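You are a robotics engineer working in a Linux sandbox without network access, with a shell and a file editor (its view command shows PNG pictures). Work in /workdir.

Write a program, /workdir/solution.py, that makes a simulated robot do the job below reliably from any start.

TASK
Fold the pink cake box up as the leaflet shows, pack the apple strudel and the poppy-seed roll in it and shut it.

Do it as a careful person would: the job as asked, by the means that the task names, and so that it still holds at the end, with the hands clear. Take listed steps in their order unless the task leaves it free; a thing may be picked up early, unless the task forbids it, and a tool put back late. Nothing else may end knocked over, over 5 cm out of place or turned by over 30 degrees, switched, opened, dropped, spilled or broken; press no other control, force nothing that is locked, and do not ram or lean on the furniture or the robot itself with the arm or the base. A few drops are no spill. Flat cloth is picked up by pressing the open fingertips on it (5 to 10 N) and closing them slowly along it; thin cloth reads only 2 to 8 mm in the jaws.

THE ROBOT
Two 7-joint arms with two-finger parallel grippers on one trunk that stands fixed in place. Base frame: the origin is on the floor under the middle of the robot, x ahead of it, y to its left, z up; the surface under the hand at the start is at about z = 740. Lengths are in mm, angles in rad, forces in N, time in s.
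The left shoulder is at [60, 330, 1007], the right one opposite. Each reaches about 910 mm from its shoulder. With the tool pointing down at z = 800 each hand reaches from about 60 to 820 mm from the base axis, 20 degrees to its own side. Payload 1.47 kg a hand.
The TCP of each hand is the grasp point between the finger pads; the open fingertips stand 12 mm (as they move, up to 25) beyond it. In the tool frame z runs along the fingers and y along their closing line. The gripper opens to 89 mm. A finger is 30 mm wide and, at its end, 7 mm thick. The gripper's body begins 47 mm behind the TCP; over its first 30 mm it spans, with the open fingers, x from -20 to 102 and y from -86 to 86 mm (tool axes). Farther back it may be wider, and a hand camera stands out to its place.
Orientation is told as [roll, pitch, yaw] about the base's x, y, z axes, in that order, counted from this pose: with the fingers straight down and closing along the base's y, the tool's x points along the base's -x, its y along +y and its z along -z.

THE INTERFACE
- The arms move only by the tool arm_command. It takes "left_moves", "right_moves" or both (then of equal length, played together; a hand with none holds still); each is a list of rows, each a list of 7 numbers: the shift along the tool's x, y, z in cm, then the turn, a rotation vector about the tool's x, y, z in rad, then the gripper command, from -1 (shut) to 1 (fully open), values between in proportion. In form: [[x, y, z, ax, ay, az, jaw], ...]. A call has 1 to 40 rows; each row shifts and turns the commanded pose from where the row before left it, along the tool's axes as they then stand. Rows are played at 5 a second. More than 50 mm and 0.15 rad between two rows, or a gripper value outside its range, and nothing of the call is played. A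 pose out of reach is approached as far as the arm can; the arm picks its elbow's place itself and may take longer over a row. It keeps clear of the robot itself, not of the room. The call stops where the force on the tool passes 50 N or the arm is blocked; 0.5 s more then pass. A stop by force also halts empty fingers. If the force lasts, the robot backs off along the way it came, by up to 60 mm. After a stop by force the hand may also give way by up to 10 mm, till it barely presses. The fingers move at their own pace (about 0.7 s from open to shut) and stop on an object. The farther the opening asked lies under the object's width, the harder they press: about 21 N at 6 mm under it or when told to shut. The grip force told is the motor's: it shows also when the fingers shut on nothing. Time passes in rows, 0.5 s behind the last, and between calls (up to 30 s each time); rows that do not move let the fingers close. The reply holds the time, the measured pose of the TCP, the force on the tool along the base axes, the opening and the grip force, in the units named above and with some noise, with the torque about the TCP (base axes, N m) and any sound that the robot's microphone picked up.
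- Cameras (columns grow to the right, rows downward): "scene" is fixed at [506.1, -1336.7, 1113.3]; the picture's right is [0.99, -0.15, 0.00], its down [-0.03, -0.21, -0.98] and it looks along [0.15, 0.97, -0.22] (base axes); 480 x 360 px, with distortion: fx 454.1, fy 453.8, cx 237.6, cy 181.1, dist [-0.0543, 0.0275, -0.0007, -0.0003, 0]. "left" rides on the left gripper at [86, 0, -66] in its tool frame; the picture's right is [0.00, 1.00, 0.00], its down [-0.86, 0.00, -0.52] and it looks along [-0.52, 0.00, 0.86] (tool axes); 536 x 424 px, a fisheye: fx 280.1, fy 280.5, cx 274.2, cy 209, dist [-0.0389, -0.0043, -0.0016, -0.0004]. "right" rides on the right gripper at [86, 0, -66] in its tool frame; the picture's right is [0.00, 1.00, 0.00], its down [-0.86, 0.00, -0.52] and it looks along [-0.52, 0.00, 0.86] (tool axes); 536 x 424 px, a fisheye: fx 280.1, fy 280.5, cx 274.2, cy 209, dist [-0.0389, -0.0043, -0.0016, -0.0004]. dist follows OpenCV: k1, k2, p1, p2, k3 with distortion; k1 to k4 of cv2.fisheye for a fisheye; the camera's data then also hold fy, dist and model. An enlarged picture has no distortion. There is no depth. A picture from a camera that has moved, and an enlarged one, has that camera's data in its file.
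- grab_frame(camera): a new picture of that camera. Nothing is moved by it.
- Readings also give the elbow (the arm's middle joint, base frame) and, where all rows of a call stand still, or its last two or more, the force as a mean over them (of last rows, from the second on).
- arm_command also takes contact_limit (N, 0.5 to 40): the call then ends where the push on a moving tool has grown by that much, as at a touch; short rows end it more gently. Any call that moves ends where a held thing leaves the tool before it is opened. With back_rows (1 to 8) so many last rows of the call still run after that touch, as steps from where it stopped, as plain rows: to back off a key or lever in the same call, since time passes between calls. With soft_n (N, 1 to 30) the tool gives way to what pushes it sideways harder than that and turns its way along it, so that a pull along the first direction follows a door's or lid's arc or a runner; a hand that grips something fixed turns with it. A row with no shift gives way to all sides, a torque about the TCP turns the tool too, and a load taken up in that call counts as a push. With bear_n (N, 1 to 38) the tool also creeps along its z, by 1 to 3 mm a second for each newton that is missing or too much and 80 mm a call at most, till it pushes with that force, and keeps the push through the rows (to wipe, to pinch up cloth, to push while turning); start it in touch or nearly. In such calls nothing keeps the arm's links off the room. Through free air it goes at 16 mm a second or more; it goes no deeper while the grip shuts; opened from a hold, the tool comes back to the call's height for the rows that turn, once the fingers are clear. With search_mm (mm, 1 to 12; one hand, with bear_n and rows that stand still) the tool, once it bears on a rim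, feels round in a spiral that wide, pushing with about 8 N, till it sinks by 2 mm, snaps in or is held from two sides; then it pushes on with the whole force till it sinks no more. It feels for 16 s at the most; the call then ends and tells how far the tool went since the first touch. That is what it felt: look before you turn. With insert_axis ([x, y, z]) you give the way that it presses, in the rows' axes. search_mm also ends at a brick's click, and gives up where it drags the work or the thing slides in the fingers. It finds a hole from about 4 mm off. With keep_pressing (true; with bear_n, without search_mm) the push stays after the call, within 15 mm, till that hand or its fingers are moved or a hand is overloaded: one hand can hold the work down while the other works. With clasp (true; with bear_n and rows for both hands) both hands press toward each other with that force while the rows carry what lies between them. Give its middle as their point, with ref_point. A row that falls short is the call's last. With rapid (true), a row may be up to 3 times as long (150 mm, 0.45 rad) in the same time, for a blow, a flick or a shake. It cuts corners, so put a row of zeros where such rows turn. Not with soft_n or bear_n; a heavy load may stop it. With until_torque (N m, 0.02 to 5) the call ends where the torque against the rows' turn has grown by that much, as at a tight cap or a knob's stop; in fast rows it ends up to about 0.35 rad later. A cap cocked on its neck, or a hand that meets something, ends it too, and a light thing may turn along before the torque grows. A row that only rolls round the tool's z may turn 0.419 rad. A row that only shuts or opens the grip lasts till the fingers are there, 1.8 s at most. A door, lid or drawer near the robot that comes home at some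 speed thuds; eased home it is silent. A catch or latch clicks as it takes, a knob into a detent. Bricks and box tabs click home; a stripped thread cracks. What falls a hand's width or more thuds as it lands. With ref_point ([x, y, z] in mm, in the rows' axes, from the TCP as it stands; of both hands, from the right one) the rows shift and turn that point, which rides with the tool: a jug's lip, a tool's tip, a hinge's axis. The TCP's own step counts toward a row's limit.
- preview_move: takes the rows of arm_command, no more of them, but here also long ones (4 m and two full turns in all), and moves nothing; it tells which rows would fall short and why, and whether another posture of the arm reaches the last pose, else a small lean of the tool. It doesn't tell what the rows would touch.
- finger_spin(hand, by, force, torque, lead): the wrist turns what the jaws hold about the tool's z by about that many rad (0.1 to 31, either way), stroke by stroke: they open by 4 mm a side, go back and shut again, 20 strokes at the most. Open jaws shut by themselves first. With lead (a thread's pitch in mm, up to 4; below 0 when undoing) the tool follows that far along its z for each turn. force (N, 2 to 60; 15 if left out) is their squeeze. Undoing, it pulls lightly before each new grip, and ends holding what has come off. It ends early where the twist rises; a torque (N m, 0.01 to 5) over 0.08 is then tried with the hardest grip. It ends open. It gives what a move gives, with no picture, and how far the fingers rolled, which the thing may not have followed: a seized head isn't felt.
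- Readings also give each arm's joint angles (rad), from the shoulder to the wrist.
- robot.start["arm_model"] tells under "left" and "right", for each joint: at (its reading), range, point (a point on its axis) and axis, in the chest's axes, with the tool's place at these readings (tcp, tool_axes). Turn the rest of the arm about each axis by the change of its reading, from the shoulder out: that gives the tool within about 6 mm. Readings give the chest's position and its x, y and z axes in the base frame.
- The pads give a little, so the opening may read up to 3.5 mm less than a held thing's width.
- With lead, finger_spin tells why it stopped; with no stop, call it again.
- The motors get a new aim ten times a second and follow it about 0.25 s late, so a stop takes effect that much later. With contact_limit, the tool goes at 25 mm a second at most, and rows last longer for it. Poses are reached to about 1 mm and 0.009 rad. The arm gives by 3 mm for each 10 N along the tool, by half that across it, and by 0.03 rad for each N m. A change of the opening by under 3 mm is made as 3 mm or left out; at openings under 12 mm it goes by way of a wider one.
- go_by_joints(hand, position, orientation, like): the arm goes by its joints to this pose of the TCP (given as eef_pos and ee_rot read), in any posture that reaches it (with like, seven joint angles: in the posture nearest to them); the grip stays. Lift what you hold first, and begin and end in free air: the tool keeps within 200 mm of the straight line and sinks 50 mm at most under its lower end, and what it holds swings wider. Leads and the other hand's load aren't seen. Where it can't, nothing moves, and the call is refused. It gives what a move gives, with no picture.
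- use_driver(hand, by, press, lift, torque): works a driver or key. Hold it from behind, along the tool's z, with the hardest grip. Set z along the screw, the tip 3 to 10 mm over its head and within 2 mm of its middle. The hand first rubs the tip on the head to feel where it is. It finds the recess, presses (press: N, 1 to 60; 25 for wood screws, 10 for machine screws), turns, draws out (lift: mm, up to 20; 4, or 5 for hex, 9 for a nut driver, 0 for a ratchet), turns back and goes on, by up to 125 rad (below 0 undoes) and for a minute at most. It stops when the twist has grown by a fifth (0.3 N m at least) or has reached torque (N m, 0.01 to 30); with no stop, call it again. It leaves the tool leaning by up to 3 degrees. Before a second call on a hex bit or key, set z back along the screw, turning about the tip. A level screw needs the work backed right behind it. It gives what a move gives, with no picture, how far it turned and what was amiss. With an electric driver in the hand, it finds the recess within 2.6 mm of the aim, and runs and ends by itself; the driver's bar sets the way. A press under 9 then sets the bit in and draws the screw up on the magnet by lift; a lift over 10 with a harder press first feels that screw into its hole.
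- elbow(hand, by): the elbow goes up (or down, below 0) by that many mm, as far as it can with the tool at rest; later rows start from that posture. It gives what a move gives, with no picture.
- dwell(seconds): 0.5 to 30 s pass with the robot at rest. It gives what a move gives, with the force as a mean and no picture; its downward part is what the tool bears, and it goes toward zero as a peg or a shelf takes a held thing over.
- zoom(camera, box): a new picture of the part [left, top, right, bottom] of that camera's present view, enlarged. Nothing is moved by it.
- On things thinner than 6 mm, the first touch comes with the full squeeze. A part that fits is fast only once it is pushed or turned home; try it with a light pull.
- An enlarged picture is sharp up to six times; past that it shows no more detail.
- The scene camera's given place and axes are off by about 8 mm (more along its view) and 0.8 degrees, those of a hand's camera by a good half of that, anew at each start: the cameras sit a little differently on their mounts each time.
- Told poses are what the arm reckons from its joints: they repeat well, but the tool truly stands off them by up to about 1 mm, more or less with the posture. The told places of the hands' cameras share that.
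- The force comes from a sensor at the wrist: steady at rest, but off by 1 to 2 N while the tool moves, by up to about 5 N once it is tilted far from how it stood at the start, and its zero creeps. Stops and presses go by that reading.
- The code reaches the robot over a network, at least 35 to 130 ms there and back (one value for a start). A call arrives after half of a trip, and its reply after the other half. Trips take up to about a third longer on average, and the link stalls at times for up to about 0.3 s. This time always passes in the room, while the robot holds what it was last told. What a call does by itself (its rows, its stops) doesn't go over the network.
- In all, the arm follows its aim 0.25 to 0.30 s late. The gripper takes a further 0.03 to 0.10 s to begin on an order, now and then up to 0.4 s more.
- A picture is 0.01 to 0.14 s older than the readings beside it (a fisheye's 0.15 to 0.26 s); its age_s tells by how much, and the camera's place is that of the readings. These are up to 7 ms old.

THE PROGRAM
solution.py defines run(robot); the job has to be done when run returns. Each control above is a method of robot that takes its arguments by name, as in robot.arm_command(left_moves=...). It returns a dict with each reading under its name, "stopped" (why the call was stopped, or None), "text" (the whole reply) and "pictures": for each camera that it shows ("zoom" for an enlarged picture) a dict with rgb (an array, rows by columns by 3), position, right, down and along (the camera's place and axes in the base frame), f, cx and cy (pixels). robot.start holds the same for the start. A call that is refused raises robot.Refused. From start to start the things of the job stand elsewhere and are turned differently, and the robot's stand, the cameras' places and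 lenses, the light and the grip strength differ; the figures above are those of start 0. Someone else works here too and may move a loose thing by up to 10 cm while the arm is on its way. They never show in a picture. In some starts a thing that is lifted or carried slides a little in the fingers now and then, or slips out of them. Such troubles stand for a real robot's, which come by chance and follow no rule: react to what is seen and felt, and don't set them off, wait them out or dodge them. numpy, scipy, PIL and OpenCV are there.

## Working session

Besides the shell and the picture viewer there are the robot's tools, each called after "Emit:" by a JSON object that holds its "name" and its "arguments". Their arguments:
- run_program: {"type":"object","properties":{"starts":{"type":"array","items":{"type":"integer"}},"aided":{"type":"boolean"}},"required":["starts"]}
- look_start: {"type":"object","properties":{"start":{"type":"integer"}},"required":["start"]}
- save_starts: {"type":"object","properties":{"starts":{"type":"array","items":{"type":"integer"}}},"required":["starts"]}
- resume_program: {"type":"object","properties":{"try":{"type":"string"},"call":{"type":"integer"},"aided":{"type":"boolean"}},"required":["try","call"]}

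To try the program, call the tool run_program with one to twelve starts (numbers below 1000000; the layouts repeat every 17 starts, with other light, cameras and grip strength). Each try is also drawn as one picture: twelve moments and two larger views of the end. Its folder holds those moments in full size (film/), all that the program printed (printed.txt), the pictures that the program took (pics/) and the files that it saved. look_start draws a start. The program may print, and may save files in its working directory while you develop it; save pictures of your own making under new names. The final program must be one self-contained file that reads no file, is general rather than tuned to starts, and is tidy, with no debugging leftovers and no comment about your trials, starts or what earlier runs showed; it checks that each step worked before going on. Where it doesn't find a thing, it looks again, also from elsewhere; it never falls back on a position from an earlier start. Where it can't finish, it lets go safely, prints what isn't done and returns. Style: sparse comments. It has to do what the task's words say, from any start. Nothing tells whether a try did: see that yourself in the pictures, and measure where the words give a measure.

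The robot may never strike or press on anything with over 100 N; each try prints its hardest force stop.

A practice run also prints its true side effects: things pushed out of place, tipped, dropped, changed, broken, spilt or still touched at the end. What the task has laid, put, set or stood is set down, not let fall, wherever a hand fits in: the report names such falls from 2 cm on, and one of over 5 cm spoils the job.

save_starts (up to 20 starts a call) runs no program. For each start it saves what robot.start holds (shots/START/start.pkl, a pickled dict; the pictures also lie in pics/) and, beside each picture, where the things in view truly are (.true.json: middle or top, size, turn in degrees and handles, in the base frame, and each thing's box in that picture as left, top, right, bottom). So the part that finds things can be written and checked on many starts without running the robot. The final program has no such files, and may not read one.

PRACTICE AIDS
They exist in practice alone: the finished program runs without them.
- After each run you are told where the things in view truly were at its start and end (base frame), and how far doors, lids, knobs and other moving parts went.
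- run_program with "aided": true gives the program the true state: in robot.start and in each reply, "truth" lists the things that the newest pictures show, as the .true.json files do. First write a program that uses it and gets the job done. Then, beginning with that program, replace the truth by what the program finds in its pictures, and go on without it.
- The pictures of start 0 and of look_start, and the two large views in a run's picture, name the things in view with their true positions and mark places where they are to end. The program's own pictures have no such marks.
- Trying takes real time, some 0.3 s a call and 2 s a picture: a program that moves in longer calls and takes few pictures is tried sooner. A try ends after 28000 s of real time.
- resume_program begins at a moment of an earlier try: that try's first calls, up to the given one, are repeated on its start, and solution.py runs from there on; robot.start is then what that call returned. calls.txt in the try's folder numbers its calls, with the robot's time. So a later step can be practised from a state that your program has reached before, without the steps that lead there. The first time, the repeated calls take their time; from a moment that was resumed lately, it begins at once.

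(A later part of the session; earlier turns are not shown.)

```bash
cd /workdir; cat my/b_vision.py; cat my/dev.py; cat my/state.py; cat my/build.sh
```

```text
COUNTER = 740.0
BOARD = COUNTER + 14
CARD = 3.0
SPLAYED = -35.0


def mirrored(*half):
    return np.array([*half, *[(-x, y) for x, y in half[::-1]]], float)


def cut_pattern():
    """Each panel of the flat blank: its parent, the way out from its crease, and its outline, begun on the crease."""
    panels = {
        'floor': (None, Y, mirrored((91.5, -96.5), (91.5, 96.5))),
        'front wall': ('floor', Y, mirrored((94, 96.5), (94, 144.5))),
        'wall top': ('front wall', Y, mirrored((90, 144.5), (90, 151.5))),
        'inner wall': ('wall top', Y, mirrored((90, 151.5), (87, 196.5), (69, 196.5), (69, 199.5), (34, 199.5), (34, 196.5))),
        'back wall': ('floor', -Y, mirrored((91.5, -96.5), (91.5, -144.5))),
        'lid': ('back wall', -Y, mirrored((87, -144.5), (87, -327.5))),
        'flap': ('lid', -Y, mirrored((81.5, -327.5), (70, -367)))}
    for name, sign in (('near', -1), ('far', 1)):
        side = name + ' side'
        for panel, parent, way, outline in (
                ('side', 'floor', sign * X, ((91.5, -93.3), (139.5, -93.3), (139.5, 93.3), (91.5, 93.3))),
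                ('front ear', side, Y, ((95, 93.3), (138.5, 93.3), (138.5, 132), (128.5, 152), (95, 152))),
                ('back ear', side, -Y, ((95, -93.3), (138.5, -93.3), (138.5, -128), (128, -147.5), (95, -147.5))),
                ('wing', 'lid', sign * X, ((87, -150.5), (94, -152.5), (102, -157.5), (109, -164.5), (118, -177.5),
                                           (126, -194.5), (126, -305), (87, -320)))):
            panels[f'{name} {panel}'] = parent, way, np.array(outline, float) * (sign, 1)
    return panels


def grid(xs, ys):
    return np.stack(np.meshgrid(xs, ys, [0.0]), -1).reshape(-1, 3)


def steps(half, step):
    return np.arange(-(half // step), half // step + 1) * float(step)


class Sheet:
    """A flat outline, with points along its rim and over its face."""

    def __init__(self, outline, thickness):
        self.thickness = thickness
        corners = np.c_[outline, np.zeros(len(outline))]
        sense = np.sign(cv2.contourArea(outline.astype(np.float32), True))
        loop, rim, normal = [], [], []
        for a, b in zip(corners, np.roll(corners, -1, 0)):
            length = np.linalg.norm(b - a)
            loop += list(np.linspace(a, b, 1 + int(length / 12), endpoint=False))
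            for s in steps(length / 2 - 3, 5):
                rim.append((a + b) / 2 + s * unit(b - a))
                normal.append(sense * np.cross(unit(b - a), Z))
        self.loop, self.rim, self.normal = np.array(loop), np.array(rim), np.array(normal)
        half = np.ptp(outline, axis=0) / 2
        points = (corners.min(0) + corners.max(0)) / 2 + grid(steps(half[0] - 2, 20), steps(half[1] - 2, 20))
        self.face = points[[cv2.pointPolygonTest(outline.astype(np.float32), (x, y), False) > 0 for x, y, _ in points]]


class Frame:
    """A place on the counter and a turn about the vertical."""

    def __init__(self, x, y, yaw, z=COUNTER):
        self.origin, self.yaw = vec(x, y, z), yaw

    @property
    def R(self):
        return turn(Z, self.yaw)

    def at(self, *p):
        return self.origin + self.R @ vec(*p)

    def way(self, x, y):
        return self.R @ vec(x, y, 0)

    def local(self, point):
        return (point - self.origin) @ self.R


class Box(Frame):
    """The box as it is folded so far. Its origin lies under the middle of its floor, y points to the front wall."""

    name, least_step = 'pink cake box', 0.3
    PANELS = cut_pattern()
    SHEETS = {name: Sheet(outline, CARD) for name, (_, _, outline) in PANELS.items()}

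    def __init__(self, *place):
        super().__init__(*place)
        self.angles = dict.fromkeys(self.PANELS, 0.0)

    def parts(self):
        placed = {None: (self.R, self.origin + CARD / 2 * Z)}
        for name, (parent, way, outline) in self.PANELS.items():
            R, t = placed[parent]
            if self.angles[name]:
                fold, hinge = turn(vec(way[1], -way[0], 0), self.angles[name]), vec(*outline[0], 0)
                R, t = R @ fold, t + R @ (hinge - fold @ hinge)
            placed[name] = R, t
        return [(self.SHEETS[name], *placed[name]) for name in self.PANELS]

    def holds(self, thing):
        return np.abs(self.local(thing.origin)[:2]).max() < 85

    def probes(self):
        points = np.vstack([sheet.face @ R.T + t for sheet, R, t in self.parts()])
        return self.local(points), np.full(len(points), 1 / len(points))

    @staticmethod
    def colour(view):
        """How much each pixel has the thing's colour, how that counts in a search, and where it can be told."""
        return view.pink, np.clip(4 * view.pink - 2.8, -1, 1) * view.known, view.known


class Pastry(Frame):
    """A bar with rounded edges, 150 mm long along its x."""

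    least_step = 0.3
    LAYERS = [(z, Sheet(mirrored((x, -y), (x, y)), 0)) for x, y, z in ((73, 25, 12), (73, 25, 21), (71, 18, 29))]

    def __init__(self, name, *place):
        super().__init__(*place)
        self.name = name

    def parts(self):
        return [(sheet, self.R, self.origin + height * Z) for height, sheet in self.LAYERS]

    @staticmethod
    def probes():
        inside = grid(steps(64, 16), (-15, 0, 15)) + 26 * Z
        around = np.vstack([grid(steps(64, 16), (-41, 41)), grid((-90, 90), (-15, 0, 15))]) + 12 * Z
        return np.vstack([inside, around]), np.r_[np.full(len(inside), 1 / len(inside)), np.full(len(around), -1 / len(around))]

    def colour(self, view):
        tint, match = (view.brown, view.brown) if self.name == 'poppy-seed roll' else (view.bright, view.cream)
        return tint, np.clip(match, 0, 1) * view.known, view.clear


class View:
    """A hand camera's picture. `mount` corrects the camera's told place (mm) and axes (degrees)."""

    def __init__(self, picture, mount):
        self.lens, self.mount = picture, mount
        self.told = np.array([picture[k] for k in ('right', 'down', 'along')], float).T
        self.rgb = cv2.GaussianBlur(picture['rgb'].astype(np.float32), (0, 0), 0.8) + 1

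    @property
    def eye(self):
        return np.array(self.lens['position'], float) + self.told @ self.mount[:3]

    def project(self, points):
        lens = self.lens
        x, y, z = np.moveaxis((points - self.eye) @ (self.told @ cv2.Rodrigues(np.radians(self.mount[3:]))[0]), -1, 0)
        r = np.sqrt(x * x + y * y) + 1e-9
        t = np.minimum(np.arctan2(r, z), 1.5)
        scale = t * np.polyval([*lens['dist'][::-1], 1], t * t) / r
        return np.stack([lens['cx'] + lens['f'] * x * scale, lens['cy'] + lens['fy'] * y * scale], -1)

    @staticmethod
    def read(image, pixels):
        flat = pixels.reshape(-1, pixels.shape[-2], 2).astype(np.float32)
        return cv2.remap(image, flat, None, cv2.INTER_LINEAR).reshape(*pixels.shape[:-1], *image.shape[2:])

    def wood(self):
        """The colour of the counter's top."""
        colours = self.read(self.rgb, self.project(grid(range(450, 750, 10), range(-400, 400, 10)) + COUNTER * Z))
        R, G, B = colours.T
        return np.median(colours[(G > 35) & (B < 0.86 * G) & (R < 1.6 * G)], axis=0)

    def sort_colours(self, wood):
        R, G, B = np.moveaxis(self.rgb / wood, -1, 0)
        red, blue = R / G, B / G
        rows, columns = np.indices(G.shape)
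        down, right = (rows - self.lens['cy']) / self.lens['fy'], (columns - self.lens['cx']) / self.lens['f']
        dark = ndimage.binary_dilation(ndimage.binary_opening(R < 0.24, iterations=3), iterations=2)
        grey = ndimage.binary_dilation(ndimage.binary_opening((red < 0.93) & (blue > 1.2), iterations=3), iterations=3)
        self.clear = ((down < 0.58) & (np.hypot(down, right) < 0.98) & ~dark).astype(np.float32)
        self.known = self.clear * ~grey
        self.pink = np.clip(np.minimum((blue - 1) / 0.5, (3.38 * red + 1.42 * blue - 4.8) / 0.8), 0, 1.5)
        brown = np.clip(np.minimum(np.log(R / B) / 0.55, np.log(red) / 0.3), 0, 1.2)
        glossy = cv2.morphologyEx(cv2.blur(brown, (3, 3)), cv2.MORPH_CLOSE, cv2.getStructuringElement(cv2.MORPH_ELLIPSE, (45, 45)))
        self.brown = np.maximum(brown, glossy * np.clip((red - 0.98) / 0.06, 0, 1) * (self.pink < 0.7) * (G < 1.1))
        self.woody = np.where((np.abs(red - 1) < 0.08) & (np.abs(blue - 1) < 0.12) & (G > 0.5), 1, -1) * self.known * (self.pink < 0.8)
        exposure = np.median(np.r_[G[self.woody > 0], 1])
        self.bright = np.clip(np.log(R / exposure) / 0.3, -1, 2) - 2 * self.pink
        self.cream = np.log(G / exposure) / 0.4 - 3 * np.clip(np.maximum(blue - 1.33, red - 1.05) / 0.15, 0, 1)

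    def faces(self, thing):
        """The thing's sheets, each moved to its face that looks at the camera."""
        eye = self.eye
        return [(sheet, R, t + R[:, 2] * np.sign((eye - t) @ R[:, 2]) * sheet.thickness / 2) for sheet, R, t in thing.parts()]

    def draw(self, thing):
        mask = np.zeros(self.known.shape, np.float32)
        for sheet, R, t in self.faces(thing):
            cv2.fillPoly(mask, [np.round(self.project(sheet.loop @ R.T + t) * 16).astype(np.int32)], 1, shift=4)
        return mask

    def rim(self, thing, outward=0):
        return self.project(np.vstack([(sheet.rim + outward * sheet.normal) @ R.T + t for sheet, R, t in self.faces(thing)]))

    def edges(self, thing, reach):
        """For the points of the thing's silhouette: their numbers, the normals, and where the picture has the edge."""
        rim, mask = self.rim(thing), self.draw(thing)
        ahead = self.project(np.vstack([(sheet.rim + np.cross(Z, sheet.normal)) @ R.T + t for sheet, R, t in self.faces(thing)])) - rim
        normal = ahead[:, ::-1] * (1, -1) / (np.linalg.norm(ahead, axis=1, keepdims=True) + 1e-9)
        normal *= np.where(((self.rim(thing, 1) - rim) * normal).sum(1, keepdims=True) < 0, -1, 1)
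        across = steps(reach + 4, 0.5)
        lines = rim[:, None] + across[:, None] * normal[:, None]
        drawn = self.read(mask, lines)
        free = (drawn[:, (across >= 1.5) & (across <= 6)].max(1) < 0.5) & (drawn[:, (across <= -1) & (across >= -4)].min(1) > 0.5)
        tint, _, known = (self.read(image, lines) for image in thing.colour(self))
        known = ndimage.minimum_filter1d(known, 15) > 0.9
        step = ndimage.correlate1d(tint, np.r_[np.ones(6), 0, -np.ones(6)] / 6, mode='nearest') * known
        step[:, np.abs(across) > reach] = 0
        best = np.argmax(step * (1 - 0.3 * np.abs(across) / reach), axis=1)
        fall = np.maximum(-np.gradient(tint, axis=1), 0) ** 2 * (np.abs(across - across[best, None]) <= 2.5) + 1e-12
        expected = free & known[:, len(across) // 2]
        found = np.flatnonzero(free & (step[np.arange(len(best)), best] > thing.least_step))
        return found, normal[found], (rim + normal * (fall @ across / fall.sum(1))[:, None])[found], expected.sum()


def sweep(thing, views, half, step, turns):
    """The best place within reach of the thing's present one, for each of the turns, best first."""
    points, weights = thing.probes()
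    shifts, found = grid(steps(half[0], step), steps(half[1], step)), []
    maps = [thing.colour(view)[1] for view in views]
    for yaw in thing.yaw + turns:
        places = thing.origin + shifts[:, None] + points @ turn(Z, yaw).T
        score = sum(view.read(image, view.project(places)) @ weights for view, image in zip(views, maps)) / len(views)
        score -= 1e-5 * (np.linalg.norm(shifts, axis=1) + 3 * abs(yaw - thing.yaw))
        found.append((score.max(), thing.origin + shifts[score.argmax()], yaw))
    return sorted(found, key=lambda f: -f[0])


def search(thing, views, half, turns):
    """Moves the thing to where it covers its colour best."""
    finer = []
    for _, thing.origin, thing.yaw in sweep(thing, views, half, 14, turns)[:4]:
        finer.append(sweep(thing, views, (16, 16), 4, steps(6, 2))[0])
    score, thing.origin, thing.yaw = max(finer, key=lambda f: f[0])
    return score


def fit(thing, views, loose=None, mounts=(), near=100):
    """Lays the thing's silhouette on the pictures' edges. Frees the loose panels by so many degrees, and the mounts.

    Returns the share of the silhouette that lies on an edge, and how far off the thing's ends may be."""
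    loose = loose or {}
    first = np.r_[thing.origin[:2], thing.yaw, [thing.angles[name] for name in loose], np.zeros(6 * len(mounts))]
    doubt = np.r_[near, near, near / 3, list(loose.values()), np.tile([3, 3, 3, 0.4, 0.4, 0.4], len(mounts))]

    def misfit(values):
        thing.origin, thing.yaw = vec(*values[:2], thing.origin[2]), values[2]
        for name, angle in zip(loose, values[3:]):
            thing.angles[name] = angle
        for mount, part in zip(mounts, values[3 + len(loose):].reshape(-1, 6)):
            mount[:] = part
        off = np.concatenate([((view.rim(thing)[found] - edge) * normal).sum(1) for view, (found, normal, edge, _) in zip(views, seen)])
        return np.r_[np.sign(off) * np.sqrt(np.log1p((off / scale) ** 2)) * scale / 2, (values - first) / doubt]

    values = first.copy()
    values[len(first) - 6 * len(mounts):] = np.ravel(mounts)
    for reach, scale in ((14, 4), (8, 2), (4, 1), (3, 0.7)):
        seen = [view.edges(thing, reach) for view in views]
        result = least_squares(misfit, values, x_scale=doubt, max_nfev=8)
        values = result.x
        off = misfit(values)[:-len(first)]
    spread = np.linalg.inv(result.jac.T @ result.jac)
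    share = (np.abs(off) < 0.45).sum() / max(sum(s[3] for s in seen), 30)
    return share, np.sqrt(spread[0, 0] + spread[1, 1] + 3.5 ** 2 * spread[2, 2])


def scan(box, view, panels):
    """Sets the panels to the angle whose silhouette fits the picture best."""
    angles, scores = np.arange(0, 121, 3), []
    for angle in angles:
        box.angles.update(dict.fromkeys(panels, float(angle)))
        scores.append((view.draw(box) * box.colour(view)[1]).sum())
    box.angles.update(dict.fromkeys(panels, float(angles[np.argmax(np.array(scores) - 0.1 * np.abs(angles - 90))])))


def scan_ear(box, view, ear):
    """An ear that is folded in shows as the line of its cut edge over the pink floor."""
    angles, scores = np.arange(30, 121, 3), []
    x, y = np.sign(box.PANELS[ear][2][0])
    line = np.array([[(138.5 * x, along * y, off) for along in range(104, 131, 2)] for off in (-4.5, 0, 4.5)])
    for angle in angles:
        box.angles[ear] = float(angle)
        _, R, t = box.parts()[list(box.PANELS).index(ear)]
        before, on, behind = view.read(view.pink, view.project(line @ R.T + t)).mean(1)
        scores.append(min(before, behind) - on)
    box.angles[ear] = float(angles[np.argmax(scores)]) if max(scores) > 0.25 else SPLAYED


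def counter_edge(views):
    xs = np.arange(250, 600, 2.0)
    votes = sum(view.read(view.woody, view.project(grid(xs, range(-450, 400, 10)) + COUNTER * Z)) for view in views)
    return xs[np.argmin(np.cumsum(votes.reshape(-1, len(xs)).sum(0)))]


# ---- development only ----
from PIL import Image
np.set_printoptions(precision=1, suppress=True, linewidth=200)
MODEL = {'left': {'at': [0.67108, -0.30072, -0.26512, 2.22599, -0.08343, 1.20794, -2.69461], 'range': [[-3.05433, 3.05433], [-2.02458, 2.05949], [-3.05433, 3.05433], [-0.05236, 3.15905], [-3.05433, 3.05433], [-1.65806, 3.10669], [-3.05433, 3.05433]], 'point': [[60.0, 330.0, 0.0], [60.0, 330.0, 0.0], [-8.0, 384.0, 279.9], [38.5, 364.6, 294.9], [354.7, 220.2, 245.4], [354.7, 220.2, 245.4], [423.3, 187.4, 148.3]], 'axis': [[0.0, 0.0, -1.0], [0.6218, 0.7832, 0.0], [0.2319, -0.1841, -0.9551], [0.4041, 0.9114, -0.0776], [-0.843, 0.404, 0.3553], [0.4323, 0.9017, 0.0004], [0.0002, -0.0005, 1.0]], 'slides': [False, False, False, False, False, False, False], 'tcp': [423.2, 187.5, -1.5], 'tool_axes': [[-1.0, 0.0, 0.0002], [0.0, 1.0, 0.0005], [-0.0002, 0.0005, -1.0]]}, 'right': {'at': [1.39155, -0.5681, -0.7957, 2.07939, -0.39567, 1.48772, -2.42793], 'range': [[-3.05433, 3.05433], [-2.02458, 2.05949], [-3.05433, 3.05433], [-0.05236, 3.15905], [-3.05433, 3.05433], [-1.65806, 3.10669], [-3.05433, 3.05433]], 'point': [[60.0, -330.0, 0.0], [60.0, -330.0, 0.0], [31.9, -485.1, 247.0], [74.3, -461.3, 266.7], [356.0, -256.2, 310.1], [356.0, -256.2, 310.1], [413.5, -206.3, 213.2]], 'axis': [[0.0, 0.0, 1.0], [-0.984, 0.1783, 0.0], [-0.0959, -0.5294, 0.8429], [-0.5813, 0.7172, 0.3843], [0.7525, 0.6535, -0.0816], [-0.6557, 0.755, 0.0002], [0.001, 0.0011, -1.0]], 'slides': [False, False, False, False, False, False, False], 'tcp': [413.7, -206.1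, 63.4], 'tool_axes': [[-1.0, -0.0015, -0.001], [-0.0015, 1.0, 0.0011], [0.001, 0.0011, -1.0]]}}
TRUTH = {}
_note = Motion.note
def _dev_note(self, reply):
    for t in reply.get('truth') or []:
        TRUTH[t['name'].replace('pink cake box ', '')] = t
    extra = [l for l in reply.get('text', '').split('\n') if 'approached' in l or 'clear of' in l]
    if extra: print('  !', extra[0][:230], [np.round(reply[h + '_joint angles'], 2).tolist() for h in HANDS if extra[0].startswith(h)])
    if reply.get('stopped'): print('  STOP', str(reply['stopped'])[:200])
    for l in reply.get('text', '').split('\n'):
        if any(w in l for w in ('sound', 'click', 'heard', 'thud', 'crack')): print('  SOUND', l[:150])
    return _note(self, reply)
Motion.note = _dev_note
def angles():
    b = TRUTH.get('pink cake box')
    if not b: return ''
    if not hasattr(angles, 'last'): angles.last = {}
    new = {n: round(t['now']) for n, t in TRUTH.items() if 'now' in t}
    changed = [n for n in new if abs(new[n] - angles.last.get(n, 0)) > 1]
    angles.last.update({n: new[n] for n in changed})
    short = lambda n: n.replace('right', 'R').replace('left', 'L').replace('front', 'f').replace('back', 'b').replace(' ', '')
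    return ' '.join(f"{short(n)}={t['now']:.0f}" for n, t in TRUTH.items() if n in changed) + f" |{b['centre'][0]:.0f} {b['centre'][1]:.0f} {(b['yaw'] + 360) % 360 - 180:.0f}" + (f" z={b['centre'][2]} tilt={b['tilt']}" if b['tilt'] or b['centre'][2] > 742 else '')
def dbg(job, label, hand=None, *more):
    s = ''
    if hand:
        p, _ = job.pose(hand); B = job.box.R
        s = f"p={B.T @ (p - job.box.origin)} e={B.T @ (p - job.aim[hand][0])} F={B.T @ job.force(hand)} w={job.width(hand)}"
    print(f"{job.now['time']:.0f}", label, s, *more, angles())

import pickle, time as _time
NAMES = {n: n.replace('near', 'right').replace('far', 'left').replace('wing', 'lid wing').replace('flap', 'lid flap') for n in Box.PANELS}
def true_box(T=None):
    T = T or TRUTH
    if 'pink cake box' not in T: return None
    b = T['pink cake box']; box = Box(*b['centre'][:2], (b['yaw'] + 360) % 360 - 180)
    for n, m in NAMES.items():
        if m in T and 'now' in T[m]: box.angles[n] = T[m]['now'] if abs(T[m]['now']) > 0.3 else 0.0
    return box
LOG = {'n': 0, 'calls': 0}
_look = Sight.look
def _dev_look(self, hand):
    view = _look(self, hand)
    LOG['n'] += 1
    import traceback
    who = '_'.join(f.name for f in traceback.extract_stack()[:-1] if f.name not in ('run', '<module>', 'work', 'attempt', 'watch', 'ready', '<lambda>') and f.filename == _look.__code__.co_filename and not f.name.startswith('_dev'))
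    pickle.dump(dict(picture=view.lens, hand=hand, mount=self.mount[hand].copy(), wood=self.wood[hand], truth=dict(TRUTH), fresh=[t['name'] for t in self.now.get('truth') or []], who=who,
                     box=(self.box.origin, self.box.yaw, dict(self.box.angles)), pastries=[(p.name, p.origin, p.yaw) for p in self.pastries], time=self.now['time']), open(f"v{LOG['n']:03d}.pkl", 'wb'))
    return view
Sight.look = _dev_look
_fit = fit
def fit(thing, views, loose=None, mounts=(), **k):
    r = _fit(thing, views, loose, mounts, **k)
    if loose is None and not mounts and not k and isinstance(thing, Box): return r
    s = f"    v{LOG['n']} {thing.name[:5]} share={r[0]:.2f} doubt={r[1]:.1f}"
    if isinstance(thing, Box):
        t = true_box()
        s += f" err={np.r_[thing.origin[:2] - t.origin[:2], thing.yaw - t.yaw]}" if t else f" at={np.r_[thing.origin[:2], thing.yaw]}"
        if loose: s += ' ' + ' '.join(f"{n}={a:.0f}" + (f"/{t.angles[n]:.0f}" if t else '') for n, a in thing.angles.items() if (abs(a - t.angles[n]) > 4 if t else abs(a - fit.last.get(n, 0)) > 3))
        if loose: fit.last = dict(thing.angles)
        if len(mounts): s += f" mount={mounts[0]}"
    elif thing.name in TRUTH:
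        t = TRUTH[thing.name]; s += f" err={thing.origin + 15 * Z - t['centre']} {(thing.yaw - t['yaw']) % 180 - 90:.0f}"
    else: s += f" at={thing.origin} {thing.yaw:.0f}"
    print(s)
    return r
fit.last = {}
def save_state(job, name):
    pickle.dump({k: getattr(job, k, None) for k in ('mount', 'wood', 'edge')} | dict(box=(job.box.origin, job.box.yaw, job.box.angles), goal=job.goal.origin,
                pastries=[(p.name, p.origin, p.yaw) for p in job.pastries]), open(name + '.state', 'wb'))
def make(robot, state=None):
    robot.start.setdefault('arm_model', MODEL)
    robot.start.setdefault('chest position', [0, 0, 1007.1])
    job = Job(robot); job.note(robot.start)
    if state:
        d = pickle.loads(state)
        job.mount, job.wood, job.edge, job.goal = d['mount'], d['wood'], d['edge'], Frame(*d['goal'][:2], 0)
        job.box.origin, job.box.yaw, job.box.angles = d['box']
        job.pastries = [Pastry(n, o[0], o[1], y, o[2]) for n, o, y in d['pastries']]
    return job

_inspect = Sight.inspect
def _dev_inspect(self, *a, **k):
    _inspect(self, *a, **k)
    if hasattr(self, 'goal'): save_state(self, f"t{self.now['time']:07.1f}")
Sight.inspect = _dev_inspect
# usage: state.py RUN NAME|time  -> prints STATE = ... (and the call to stderr)
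import sys,glob,base64,os
d=glob.glob(f'/workdir/runs/{sys.argv[1]}*')[0]
try:
    t=float(sys.argv[2]); f=min(glob.glob(d+'/t0*.state')+glob.glob(d+'/t1*.state'),key=lambda f:abs(float(os.path.basename(f)[1:-6])-t)); t=float(os.path.basename(f)[1:-6])
    print(f,[l for l in open(d+'/calls.txt') if 'grab' in l and abs(float(l.split()[1])-t)<0.3],file=sys.stderr)
except ValueError: f=f'{d}/{sys.argv[2]}.state'
print(f"import base64; STATE = base64.b64decode({base64.b64encode(open(f,'rb').read())!r})")
#!/bin/bash
# usage: build.sh < run-part
cd /workdir; cat my/a_motion.py my/b_vision.py my/c_job.py my/dev.py > solution.py; cat >> solution.py; python3 -m py_compile solution.py
```

```bash
cd /workdir; sed -n 1,420p my/c_job.py
```

```text
FRONT = ('front wall', 'wall top', 'inner wall')
BACK = ('lid', 'back wall')
SIDES = {'near': -1, 'far': 1}
EAR_FOLDED = 68
CARRIED = 64
GRIP = 46
FORK = 36


class Sight(Motion):
    """Keeps track of the box and the pastries with the hands' cameras."""

    def __init__(self, robot):
        super().__init__(robot)
        self.mount, self.wood = {h: np.zeros(6) for h in HANDS}, {}
        self.box = Box(600, -200, 0)
        self.pastries = [Pastry(name, 640, 130, 0, BOARD) for name in ('apple strudel', 'poppy-seed roll')]

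    def look(self, hand):
        self.wait(0.5)
        view = View(self.note(self.robot.grab_frame(camera=hand))['pictures'][hand], self.mount[hand])
        if hand not in self.wood:
            self.wood[hand] = view.wood()
        view.sort_colours(self.wood[hand])
        return view

    def watch(self, hand, target, side=X, distance=330, slant=0):
        """Looks down at the target, slanting toward the side on which the camera is."""
        self.park(OTHER[hand])
        R, shoulder = leaning(upright(side), side, slant - 15), self.arm[hand].shoulder
        offset = R @ (distance * vec(sin(15), 0, -cos(15)) - vec(86, 0, -66))
        for lean in range(0, 50, 3):
            tilt = leaning(np.eye(3), shoulder - target, lean)
            if np.linalg.norm(target + tilt @ (offset - 247 * R[:, 2]) - shoulder) < 670:
                break
        self.travel(hand, (target + tilt @ offset, tilt @ R, 89))
        return self.look(hand)

    def survey(self):
        """Finds the counter's edge, the blank and the pastries."""
        views = []
        for dx, dy in ((0, 0), (-60, -130), (60, 130)):
            views += [self.watch('left', vec(670 + dx, 130 + dy, COUNTER), distance=460),
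                      self.watch('right', vec(560 + dx, -250 + dy, COUNTER), distance=430)]
            self.box = Box(600, -200, 0)
            for pastry in self.pastries:
                pastry.origin = vec(640, 100, BOARD)
            if (search(self.box, views[-1:], (230, 380), steps(179, 8)) > 0.45
                    and all(search(pastry, views[-2:-1], (260, 330), steps(89, 12)) > 0.5 for pastry in self.pastries)):
                self.edge = counter_edge(views)
                for pastry in self.pastries:
                    fit(pastry, views[-2:-1])
                return
        raise Upset('the blank and the pastries were not all found')

    def calibrate(self, hand):
        """Learns from three views of the flat blank how the camera sits on its mount."""
        views = [self.watch(hand, self.box.at(0, y, 0), *view) for y, *view in ((-80, X, 330, 0), (-60, -Y, 240, 25), (0, Y, 240, 25))]
        self.mount[hand][:] = 0
        search(self.box, views, (140, 140), steps(40, 8))
        if fit(self.box, views, mounts=[self.mount[hand]])[0] < 0.8:
            raise Upset(f"the {hand} camera's views of the blank do not agree")

    def inspect(self, *folds):
        """Finds the box and measures how far the given folds stand."""
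        box = self.box
        distance = 400 if box.angles['lid'] else 330
        for wide, shift in ((False, 0), (True, 0), (True, -130), (True, 130)):
            if shift or not wide:
                view = self.watch('right', box.at(0, -80, 0) + shift * Y, distance=distance + abs(shift) / 2)
            before = box.origin, box.yaw, dict(box.angles)
            if wide:
                search(box, [view], (210, 210), steps(56, 8))
            fit(box, [view])
            for panels in folds:
                scan_ear(box, view, panels[0]) if panels[0].endswith(' ear') else scan(box, view, panels)
            share, doubt = fit(box, [view], {name: 3 for name, angle in box.angles.items() if angle})
            if share > 0.7 and doubt < 2:
                return self.inspect_lid() if box.angles['lid'] > 72 else None
            box.origin, box.yaw, box.angles = before
        raise Upset('the box was not found')

    def inspect_lid(self):
        """A lid that stands a little ajar shows only in a flat view."""
        box = self.box
        view = self.watch('right', box.at(0, 0, 30), box.way(0, -1), 330, 58)
        box.angles.update({'back wall': 90.0, 'flap': 90.0})
        scan(box, view, ['lid'])
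        if fit(box, [view], {'lid': 3}, near=3)[0] < 0.6:
            raise Upset('the lid was not made out')

    def find(self, pastry):
        """Finds the pastry from close above, after a search from higher up if it is not there."""
        for target in (None, pastry.origin, self.box.origin, vec(620, 130, COUNTER), vec(560, 250, COUNTER)):
            if target is not None:
                pastry.origin = vec(*target[:2], BOARD)
                if search(pastry, [self.watch('left', target, distance=430)], (200, 260), steps(89, 12)) < 0.5:
                    continue
            view, before = self.watch('left', pastry.origin, distance=300), (pastry.origin, pastry.yaw)
            if search(pastry, [view], (115, 115), steps(89, 12)) > 0.5:
                fits = []
                for support in (COUNTER + CARD,) if self.box.holds(pastry) else (BOARD, COUNTER):
                    pastry.origin = vec(*pastry.origin[:2], support)
                    fits.append((fit(pastry, [view])[0] - 0.1 * (support == COUNTER), pastry.origin, pastry.yaw))
                share, pastry.origin, pastry.yaw = max(fits, key=lambda f: f[0])
                if share > 0.4:
                    return
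            pastry.origin, pastry.yaw = before
        raise Upset(f'the {pastry.name} was not found')

    @staticmethod
    def confirm(thing, view, near=1.5):
        """Checks that the thing has stayed in its place."""
        before = thing.origin, thing.yaw
        share, _ = fit(thing, [view], near=near)
        if share < 0.4 or np.linalg.norm(thing.origin - before[0]) > 6 * near:
            thing.origin, thing.yaw = before
            raise Upset(f'the {thing.name} has moved')


class Crease:
    """A crease that lies on the counter, with the panel that is to be folded about it."""

    def __init__(self, point, inward, length):
        self.point, self.inward, self.length = point + CARD / 2 * Z, inward, length

    def outward(self, angle):
        return sin(angle) * Z - cos(angle) * self.inward

    def onward(self, angle):
        return cos(angle) * Z + sin(angle) * self.inward

    def face(self, angle, radius):
        """A point of the panel's outer face when it is folded up by the angle."""
        return self.point + radius * self.outward(angle) - CARD / 2 * self.onward(angle)


class Folding(Sight):
    """Folds with the shut fingers of one hand while the other holds the card down."""

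    holding = None

    def tip_at(self, hand, R, corner, point, force=0 * Z):
        return self.against(hand, (point - corner, R, 0), force)

    def lower(self, hand, pose):
        """Comes down to just over the pose, feeling for anything in the way."""
        self.travel(hand, raised(pose, 120))
        self.go(hand, raised(pose, 62))
        self.go(hand, raised(pose, 5), contact_limit=8)

    def hold(self, hand, spot, newtons, brace=0 * Z):
        """Presses the card on the counter, leaning away from the other hand."""
        point, force = self.box.at(*spot, CARD), newtons * Z + brace
        if hand == 'left':
            way, lean = self.lean_needed(hand, point, 650)
            R = leaning(upright(-way), way, max(lean, 25))
        else:
            way = self.box.way(0, -1)
            R = leaning(upright(way), way, 20)
        pose = point - tip_corner(R, -Z), R, 0
        self.lower(hand, pose)
        self.go(hand, pose, *[self.against(hand, pose, force * k) for k in (0.3, 0.6, 1, 1)])
        self.holding = hand, pose
        for _ in range(3):
            missing = force - self.force(hand)
            if np.linalg.norm(missing) < 3:
                break
            self.go(hand, *[self.against(hand, self.aim[hand], missing)] * 2)
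        dbg(self, 'hold', hand)
        if self.force(hand)[2] < 0.7 * newtons:
            raise Upset('the card is not held')

    def clear(self):
        """Draws both hands back, the holding one last."""
        holder, pose = self.holding or (OTHER[self.last], None)
        self.holding = None
        for hand in (OTHER[holder], holder):
            if hand == holder and pose:
                self.go(hand, pose, raised(pose, 10), raised(pose, 120))
            p, R, opening = self.aim[hand]
            if p[2] < COUNTER + 100:
                p = p - 40 * R[:, 2]
            if p[2] < COUNTER + 130:
                self.go(hand, (p, R, opening), (vec(*p[:2], COUNTER + 150), R, opening))

    def drag(self, start, run):
        """Presses the shut fingers lightly on the card and slides it along."""
        way, lean = max((self.lean_needed('right', p) for p in (start, start + run)), key=lambda v: v[1])
        R = leaning(upright(-Y), way, max(lean, 5))
        at = partial(self.tip_at, 'right', R, tip_corner(R, -Z))
        self.lower('right', at(start))
        path = [at(start + run * s, 7 * Z - 3 * unit(run)) for s in np.linspace(0, 1, 2 + int(np.linalg.norm(run) / 20))]
        self.go('right', at(start), at(start, 7 * Z), *path, path[-1])
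        dbg(self, 'dragged', 'right')
        self.go('right', at(start + run), at(start + run + 130 * Z))

    def place(self, goal, slack=15):
        """Walks the box to the goal, one end at a time, the leading end first."""
        box = self.box
        front = 40 if box.angles['near side'] else 120
        for _ in range(10):
            spots = []
            for y in (front, -270):
                x = next((x for x in range(0, 80, 10) if box.at(x * (not box.angles['near side']), y, 0)[0] > self.edge + 25), 0)
                spots.append((box.at(x, y, CARD), goal.at(x, y, 0) - box.at(x, y, 0), box.way(0, np.sign(y))))
            if max(np.linalg.norm(run) for _, run, _ in spots) < slack:
                return
            start, run, _ = max(spots, key=lambda s: np.linalg.norm(s[1]) + 0.5 * s[1] @ s[2])
            self.drag(start, run)
            box.origin = box.origin + 0.7 * run
            self.inspect()
            slack = 15
        raise Upset('the box could not be slid to its place')

    def pry_up(self, hand, crease, R, push, moment, gap=7):
        """Lifts a flat panel by the friction of the fingers on its edge. Returns how far the box slid."""
        corner, length = tip_corner(R, crease.inward - 2 * Z), crease.length
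        at = partial(self.tip_at, hand, R, corner)

        def pry(a, share=1.0):
            force = share * (push * crease.outward(a) - min(a / 12, 1) * moment / length * crease.onward(a))
            return at(crease.face(a, length - share * push / 5) + moved, force)

        start, edge, moved = crease.face(0, length + gap), crease.face(0, length), 0 * Z
        self.go(hand, at(start + 110 * Z), at(start + 20 * Z), at(start + 5 * Z), at(crease.face(0, length + 7), 1.5 * Z),
                at(edge, 2.5 * Z - 1.5 * crease.inward), at(edge, 2.5 * Z - 0.5 * push * crease.inward), pry(0), pry(0))
        for _ in range(4):
            missing = push + self.force(hand) @ crease.inward
            if abs(missing) < 0.13 * push:
                break
            moved = moved + 0.7 * missing * crease.inward
            if np.linalg.norm(moved) > 12:
                raise Upset("the fingers did not catch the panel's edge")
            self.go(hand, pry(0), pry(0))
        self.go(hand, *[pry(a) for a in (4, 8, 12, 17, 23, 30, 38, 46, 54, 62)])
        p, tool = self.pose(hand)
        reached = p + tool @ R.T @ corner - crease.point
        slid = np.clip(reached @ crease.inward + np.sqrt(max((length - push / 8) ** 2 - reached[2] ** 2, 0)), -4, 8)
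        dbg(self, 'pried', hand, round(slid, 1))
        if self.force(hand) @ crease.outward(60) < 0.25 * push:
            raise Upset("the fingers lost the panel's edge")
        self.go(hand, pry(52, 0.7), pry(40, 0.4), pry(28, 0), at(crease.face(25, length + 10) + slid * crease.inward))
        return slid * crease.inward

    def fold_over(self, hand, panel, crease, R, angle, slide=0 * Z, last_push=5):
        """Takes a panel from behind and folds it far over, so that it springs back to about upright."""
        at, length = partial(self.tip_at, hand, R, tip_corner(R, crease.inward - 2 * Z)), crease.length
        behind = crease.face(25, length + 10) + slide
        if self.box.angles[panel] < 18:
            moved, path = slide + self.pry_up(hand, crease, R, 15, 255), []
        else:
            moved, path = slide + 2 * crease.inward, [at(behind + 90 * Z)]
        path += [at(behind + moved - slide - 15 * Z)] * 2
        for a in (22, 28, 35, 43, *np.linspace(52, angle, 10)):
            point = crease.face(a, length) + np.interp(a, (22, 52), (10, 7)) * R[:, 2] if a < 95 else crease.face(a, length - 7)
            way = crease.inward if a < 95 else crease.onward(a)
            path.append(at(point + moved, -np.interp(a, (22, 35, 138, 150), (3, 5, 5, last_push)) * way))
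        self.go(hand, *path)
        self.wait(5)
        dbg(self, 'over', hand)
        free = crease.face(75, length + 15) + moved
        self.go(hand, *[at(crease.face(a, length - 7) + moved) for a in (angle - 25, 105)], at(free), at(free + 70 * Z))

    def ready(self, hand, pose, spot, newtons, brace=0 * Z):
        """Brings the folding hand to the pose and has the other hold the card at the spot."""
        self.park(OTHER[hand])
        self.travel(hand, pose)
        self.hold(OTHER[hand], spot, newtons, brace)
        self.confirm(self.box, self.look(hand))

    def fold_side(self, name, more):
        box, side = self.box, SIDES[name]
        inward, back = box.way(-side, 0), box.way(0, -1)
        R = leaning(leaning(upright(back), back, 15), inward, 5 if side < 0 else 12)
        self.ready('right', (box.at(150 * side, -40, 140), R, 0), (-30 * side, 45), 25, 7 * inward)
        self.fold_over('right', name + ' side', Crease(box.at(91.5 * side, 15, 0), inward, 48), R, 156 + more, 65 * back, 18)
        box.angles.update({f'{name} {end} ear': SPLAYED for end in ('front', 'back')})

    def ear_path(self, hand, side, end, angle):
        """A sweep of the shut fingers round the ear's upright crease."""
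        box = self.box
        way, lean = self.lean_needed(hand, box.at(135 * side, 130 * end, 0))
        R = leaning(upright(box.way(1, 0) if hand == 'left' else box.way(0, -1)), way, lean)
        tip, path = tip_length(0) * R[:, 2], []
        for a in np.linspace(-65, angle, 15):
            along, normal = box.way(-side * sin(a), end * cos(a)), box.way(-side * cos(a), -end * sin(a))
            half = 1.5 + (14 * (abs(sin(a)) + abs(cos(a))) if a < 90 else (tip_corner(R, normal) - tip) @ normal)
            path.append((box.at(96 * side, 93.3 * end, 22) + 36 * along - half * normal - tip, R, 0))
        return path

    def fold_ears(self, name, more):
        hand, end, spot = ('left', 1, (0, -60)) if name == 'front' else ('right', -1, (-30, 45))
        sides = [sign for side, sign in SIDES.items() if self.box.angles[f'{side} {name} ear'] < EAR_FOLDED]
        self.ready(hand, raised(self.ear_path(hand, sides[0], end, 160)[0], 100), spot, 25)
        for side in sides:
            path = self.ear_path(hand, side, end, 160 + more)
            self.go(hand, raised(path[0], 80))
            self.go(hand, *path, path[-1], step=30)
            dbg(self, 'ear', hand)
            self.go(hand, *path[-2:7:-2], raised(path[8], 80), step=30)

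    def fold_front(self, more):
        """Raises the front wall, rolls the inner wall over the ears and presses its tabs into the slots."""
        box = self.box
        inward, back = box.way(0, -1), box.way(-1, 0)
        level = leaning(upright(-back), back, self.lean_along('left', box.at(0, 55, 0), back, 19))
        R = leaning(level, inward, 5)
        self.ready('left', (box.at(0, 205, 140), R, 0), (0, -60), 25)
        flat = box.angles['inner wall'] < 10
        moved = self.pry_up('left', Crease(box.at(0, 144.5, 0), inward, 52), R, 12, 175) if flat else 0 * Z
        wall = Crease(box.at(0, 96.5, 0) + moved, inward, 48)

        def raising(a, bend, force):
            """The fingers behind the inner wall's end while the front wall stands at a."""
            top = wall.point + 48 * wall.outward(a) + 7 * wall.outward(a + 0.84 * bend) - 1.5 * wall.onward(a + bend)
            tool = leaning(level, inward, np.interp(a, (30, 80), (-20, 0)))
            point = top + 45 * wall.outward(a + bend) - 10 * wall.outward(max(a + bend, 70))
            return self.tip_at('left', tool, tip_corner(tool, inward - 2 * Z), point, -force * wall.onward(a + bend))

        def straddle(inner, height, outer=None, force=0 * Z):
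            """The inner finger's end and the outer pad at these places across the front wall."""
            opening = 0 if outer is None else outer - inner
            tip = box.at(0, inner + opening / 2, height) + moved / 2
            return self.against('left', (tip - level @ vec(-15, 0, tip_length(opening)), level, opening), force)

        go, first = partial(self.go, 'left'), raising(0, 25, 0)
        go((first[0] - 6 * inward, *first[1:]), first, raising(0, 42, 1), *[raising(a, 57, 2.3) for a in range(8, 90, 10)])
        dbg(self, 'front up', 'left')
        go(straddle(68, 69, force=2 * Z - 2 * inward), straddle(64, 62, force=4 * Z))
        go(*[straddle(64, 62, y, 4 * Z) for y in (75, 86, 97, 108, 108)])
        dbg(self, 'open', 'left')
        for group in (((60, 52, 108), (59, 42, 106), (60, 33, 103)), ((63, 24, 101), (65, 16, 100), (67, 8, 100))):
            go(*[straddle(*p, 3 * Z) for p in group], step=5)
        go(*[straddle(y, 8, 99) for y in (71, 75, 79, 83, 87)])
        dbg(self, 'down', 'left')
        go(*[straddle(93, 8, 93)] * 4)
        go(*[straddle(93, 5, 93, f * Z) for f in (12, 22, 30, 30)])
        dbg(self, 'pinched', 'left')
        go(*[straddle(84, 8, 104)] * 3, straddle(84, 65, 104), *[straddle(92, 65)] * 3)
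        go(straddle(92, 53), *[straddle(92, 50, force=f * Z) for f in (10, 20, 28, 28, 28)])
        dbg(self, 'seated', 'left')
        go(straddle(92, 53), straddle(92, 130))

    def fold_near_wing(self, more):
        box = self.box
        inward, ahead = box.way(1, 0), box.way(0, 1)
        R = leaning(leaning(upright(-ahead), ahead, self.lean_along('left', box.at(-40, -212, 0), ahead, 20)), inward, 5)
        self.ready('left', (box.at(-140, -190, 140), R, 0), (40, -232), 25, 7 * inward)
        self.fold_over('left', 'near wing', Crease(box.at(-87, -205, 0), inward, 39), R, 158 + more)

    def fold_far_wing(self, more):
        box = self.box
        inward, back = box.way(-1, 0), box.way(0, -1)
        R = leaning(leaning(upright(back), back, 15), inward, 12)
        self.ready('right', (box.at(140, -270, 140), R, 0), (-30, -185), 25, 7 * inward)
        self.fold_over('right', 'far wing', Crease(box.at(87, -210, 0), inward, 39), R, 158 + more, 50 * back)

    def fold_flap(self, more):
        box = self.box
        inward = box.way(0, 1)
        R = leaning(leaning(upright(box.way(1, 0)), box.way(-1, 0), 17), inward, 5)
        self.ready('right', (box.at(-25, -380, 140), R, 0), (-30, -185), 25, 7 * inward)
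        self.fold_over('right', 'flap', Crease(box.at(-25, -327.5, 0), inward, 39.5), R, 130 + more)

    def behind_lid(self, hinge, angle, radius, lean):
        """The right fingers' leading corner on a circle round the hinge (y, z), with the tool leaning back."""
        back = self.box.way(0, -1)
        R = leaning(upright(back), back, lean)
        return self.box.at(0, hinge[0] - radius * cos(angle), hinge[1] + radius * sin(angle)) - R @ vec(-15, 0, tip_length(0)), R, 0

    def raise_lid(self, more):
        """Swings the lid up and creases the back wall against the ears."""
        box = self.box
        inward = box.way(0, 1)
        R = leaning(upright(-inward), inward, 3)
        self.ready('right', (box.at(0, -355, 140), R, 0), (-20, 40), 22, 4 * inward)
        self.pry_up('right', Crease(box.at(0, -144.5, 0), inward, 184.5), R, 10, 150, 28)
        lid, wall = partial(self.behind_lid, (-146, 1.5)), partial(self.behind_lid, (-96.5, 1.5))
        self.go('right', lid(14, 205, 35), lid(16, 160, 40), *[lid(a, 160, 45) for a in range(26, 80, 10)], lid(76, 42, 42), step=15)
        dbg(self, 'lid up', 'right')
        self.go('right', *[wall(a, np.interp(a, (40, 60), (74, 79)), np.interp(a, (40, 96), (42, 25)))
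                           for a in (44, 52, 60, 68, 76, 84, 90, 96)], step=6)
        dbg(self, 'wall up', 'right')
        self.wait(5)
        self.go('right', *[wall(a, 81, 35) for a in (80, 65, 50)], wall(25, 160, 40), wall(34, 235, 30), wall(47, 340, 15))

    def lower_lid(self):
        """Pushes the back wall up and the lid over until the wings are in, while the left fingers keep the box from sliding."""
        box = self.box
        ahead = box.way(0, 1)
        R = leaning(upright(box.way(1, 0)), ahead, 30)
        lid, wall, top = (partial(self.behind_lid, hinge) for hinge in ((-138, 27), (-96.5, 1.5), (-96.5, 51)))
        self.travel('right', lid(60, 320, 20))
        stop = box.at(0, 99, 38) - tip_corner(R, -ahead), R, 0
        self.lower('left', stop)
        self.confirm(self.box, self.look('left'))
        self.go('left', stop)
        self.go('right', lid(35, 260, 35), lid(35, 230, 35))
        self.go('right', lid(40, 150, 45), *[lid(a, 150, 45) for a in range(50, 91, 10)], lid(88, 42, 35), step=15)
        dbg(self, 'lid up', 'right')
        self.go('right', *[wall(a, 80, np.interp(a, (60, 116), (35, 10))) for a in (66, 74, 82, 90, 96, 102, 108, 112, 116)], step=8)
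        dbg(self, 'wall up', 'right')
        self.go('right', top(152, 43, 10), top(158, 46, 10), step=4)
        dbg(self, 'lid down', 'right')

    def fork(self, ajar, bend):
        """The left fingers astride the flap's crease: one tip on the lid, the other on the flap."""
        lid, flap = self.box.way(0, cos(ajar)) + sin(ajar) * Z, self.box.way(0, cos(bend - ajar)) - sin(bend - ajar) * Z
        hinge = self.box.way(1, 0)
        on_flap = 24 * flap + CARD / 2 * np.cross(hinge, flap)
        on_lid = CARD / 2 * np.cross(hinge, lid)
        along = (on_flap - on_lid) @ lid
        on_lid += (along - np.sqrt(FORK ** 2 - (on_flap - on_lid) @ (on_flap - on_lid) + along ** 2)) * lid
        across = unit(on_lid - on_flap)
        R = np.array([hinge, across, np.cross(hinge, across)]).T
        return self.box.at(0, -96.5, 49.5) + 183 * lid + (on_lid + on_flap) / 2 - tip_length(FORK) * R[:, 2], R, FORK
```

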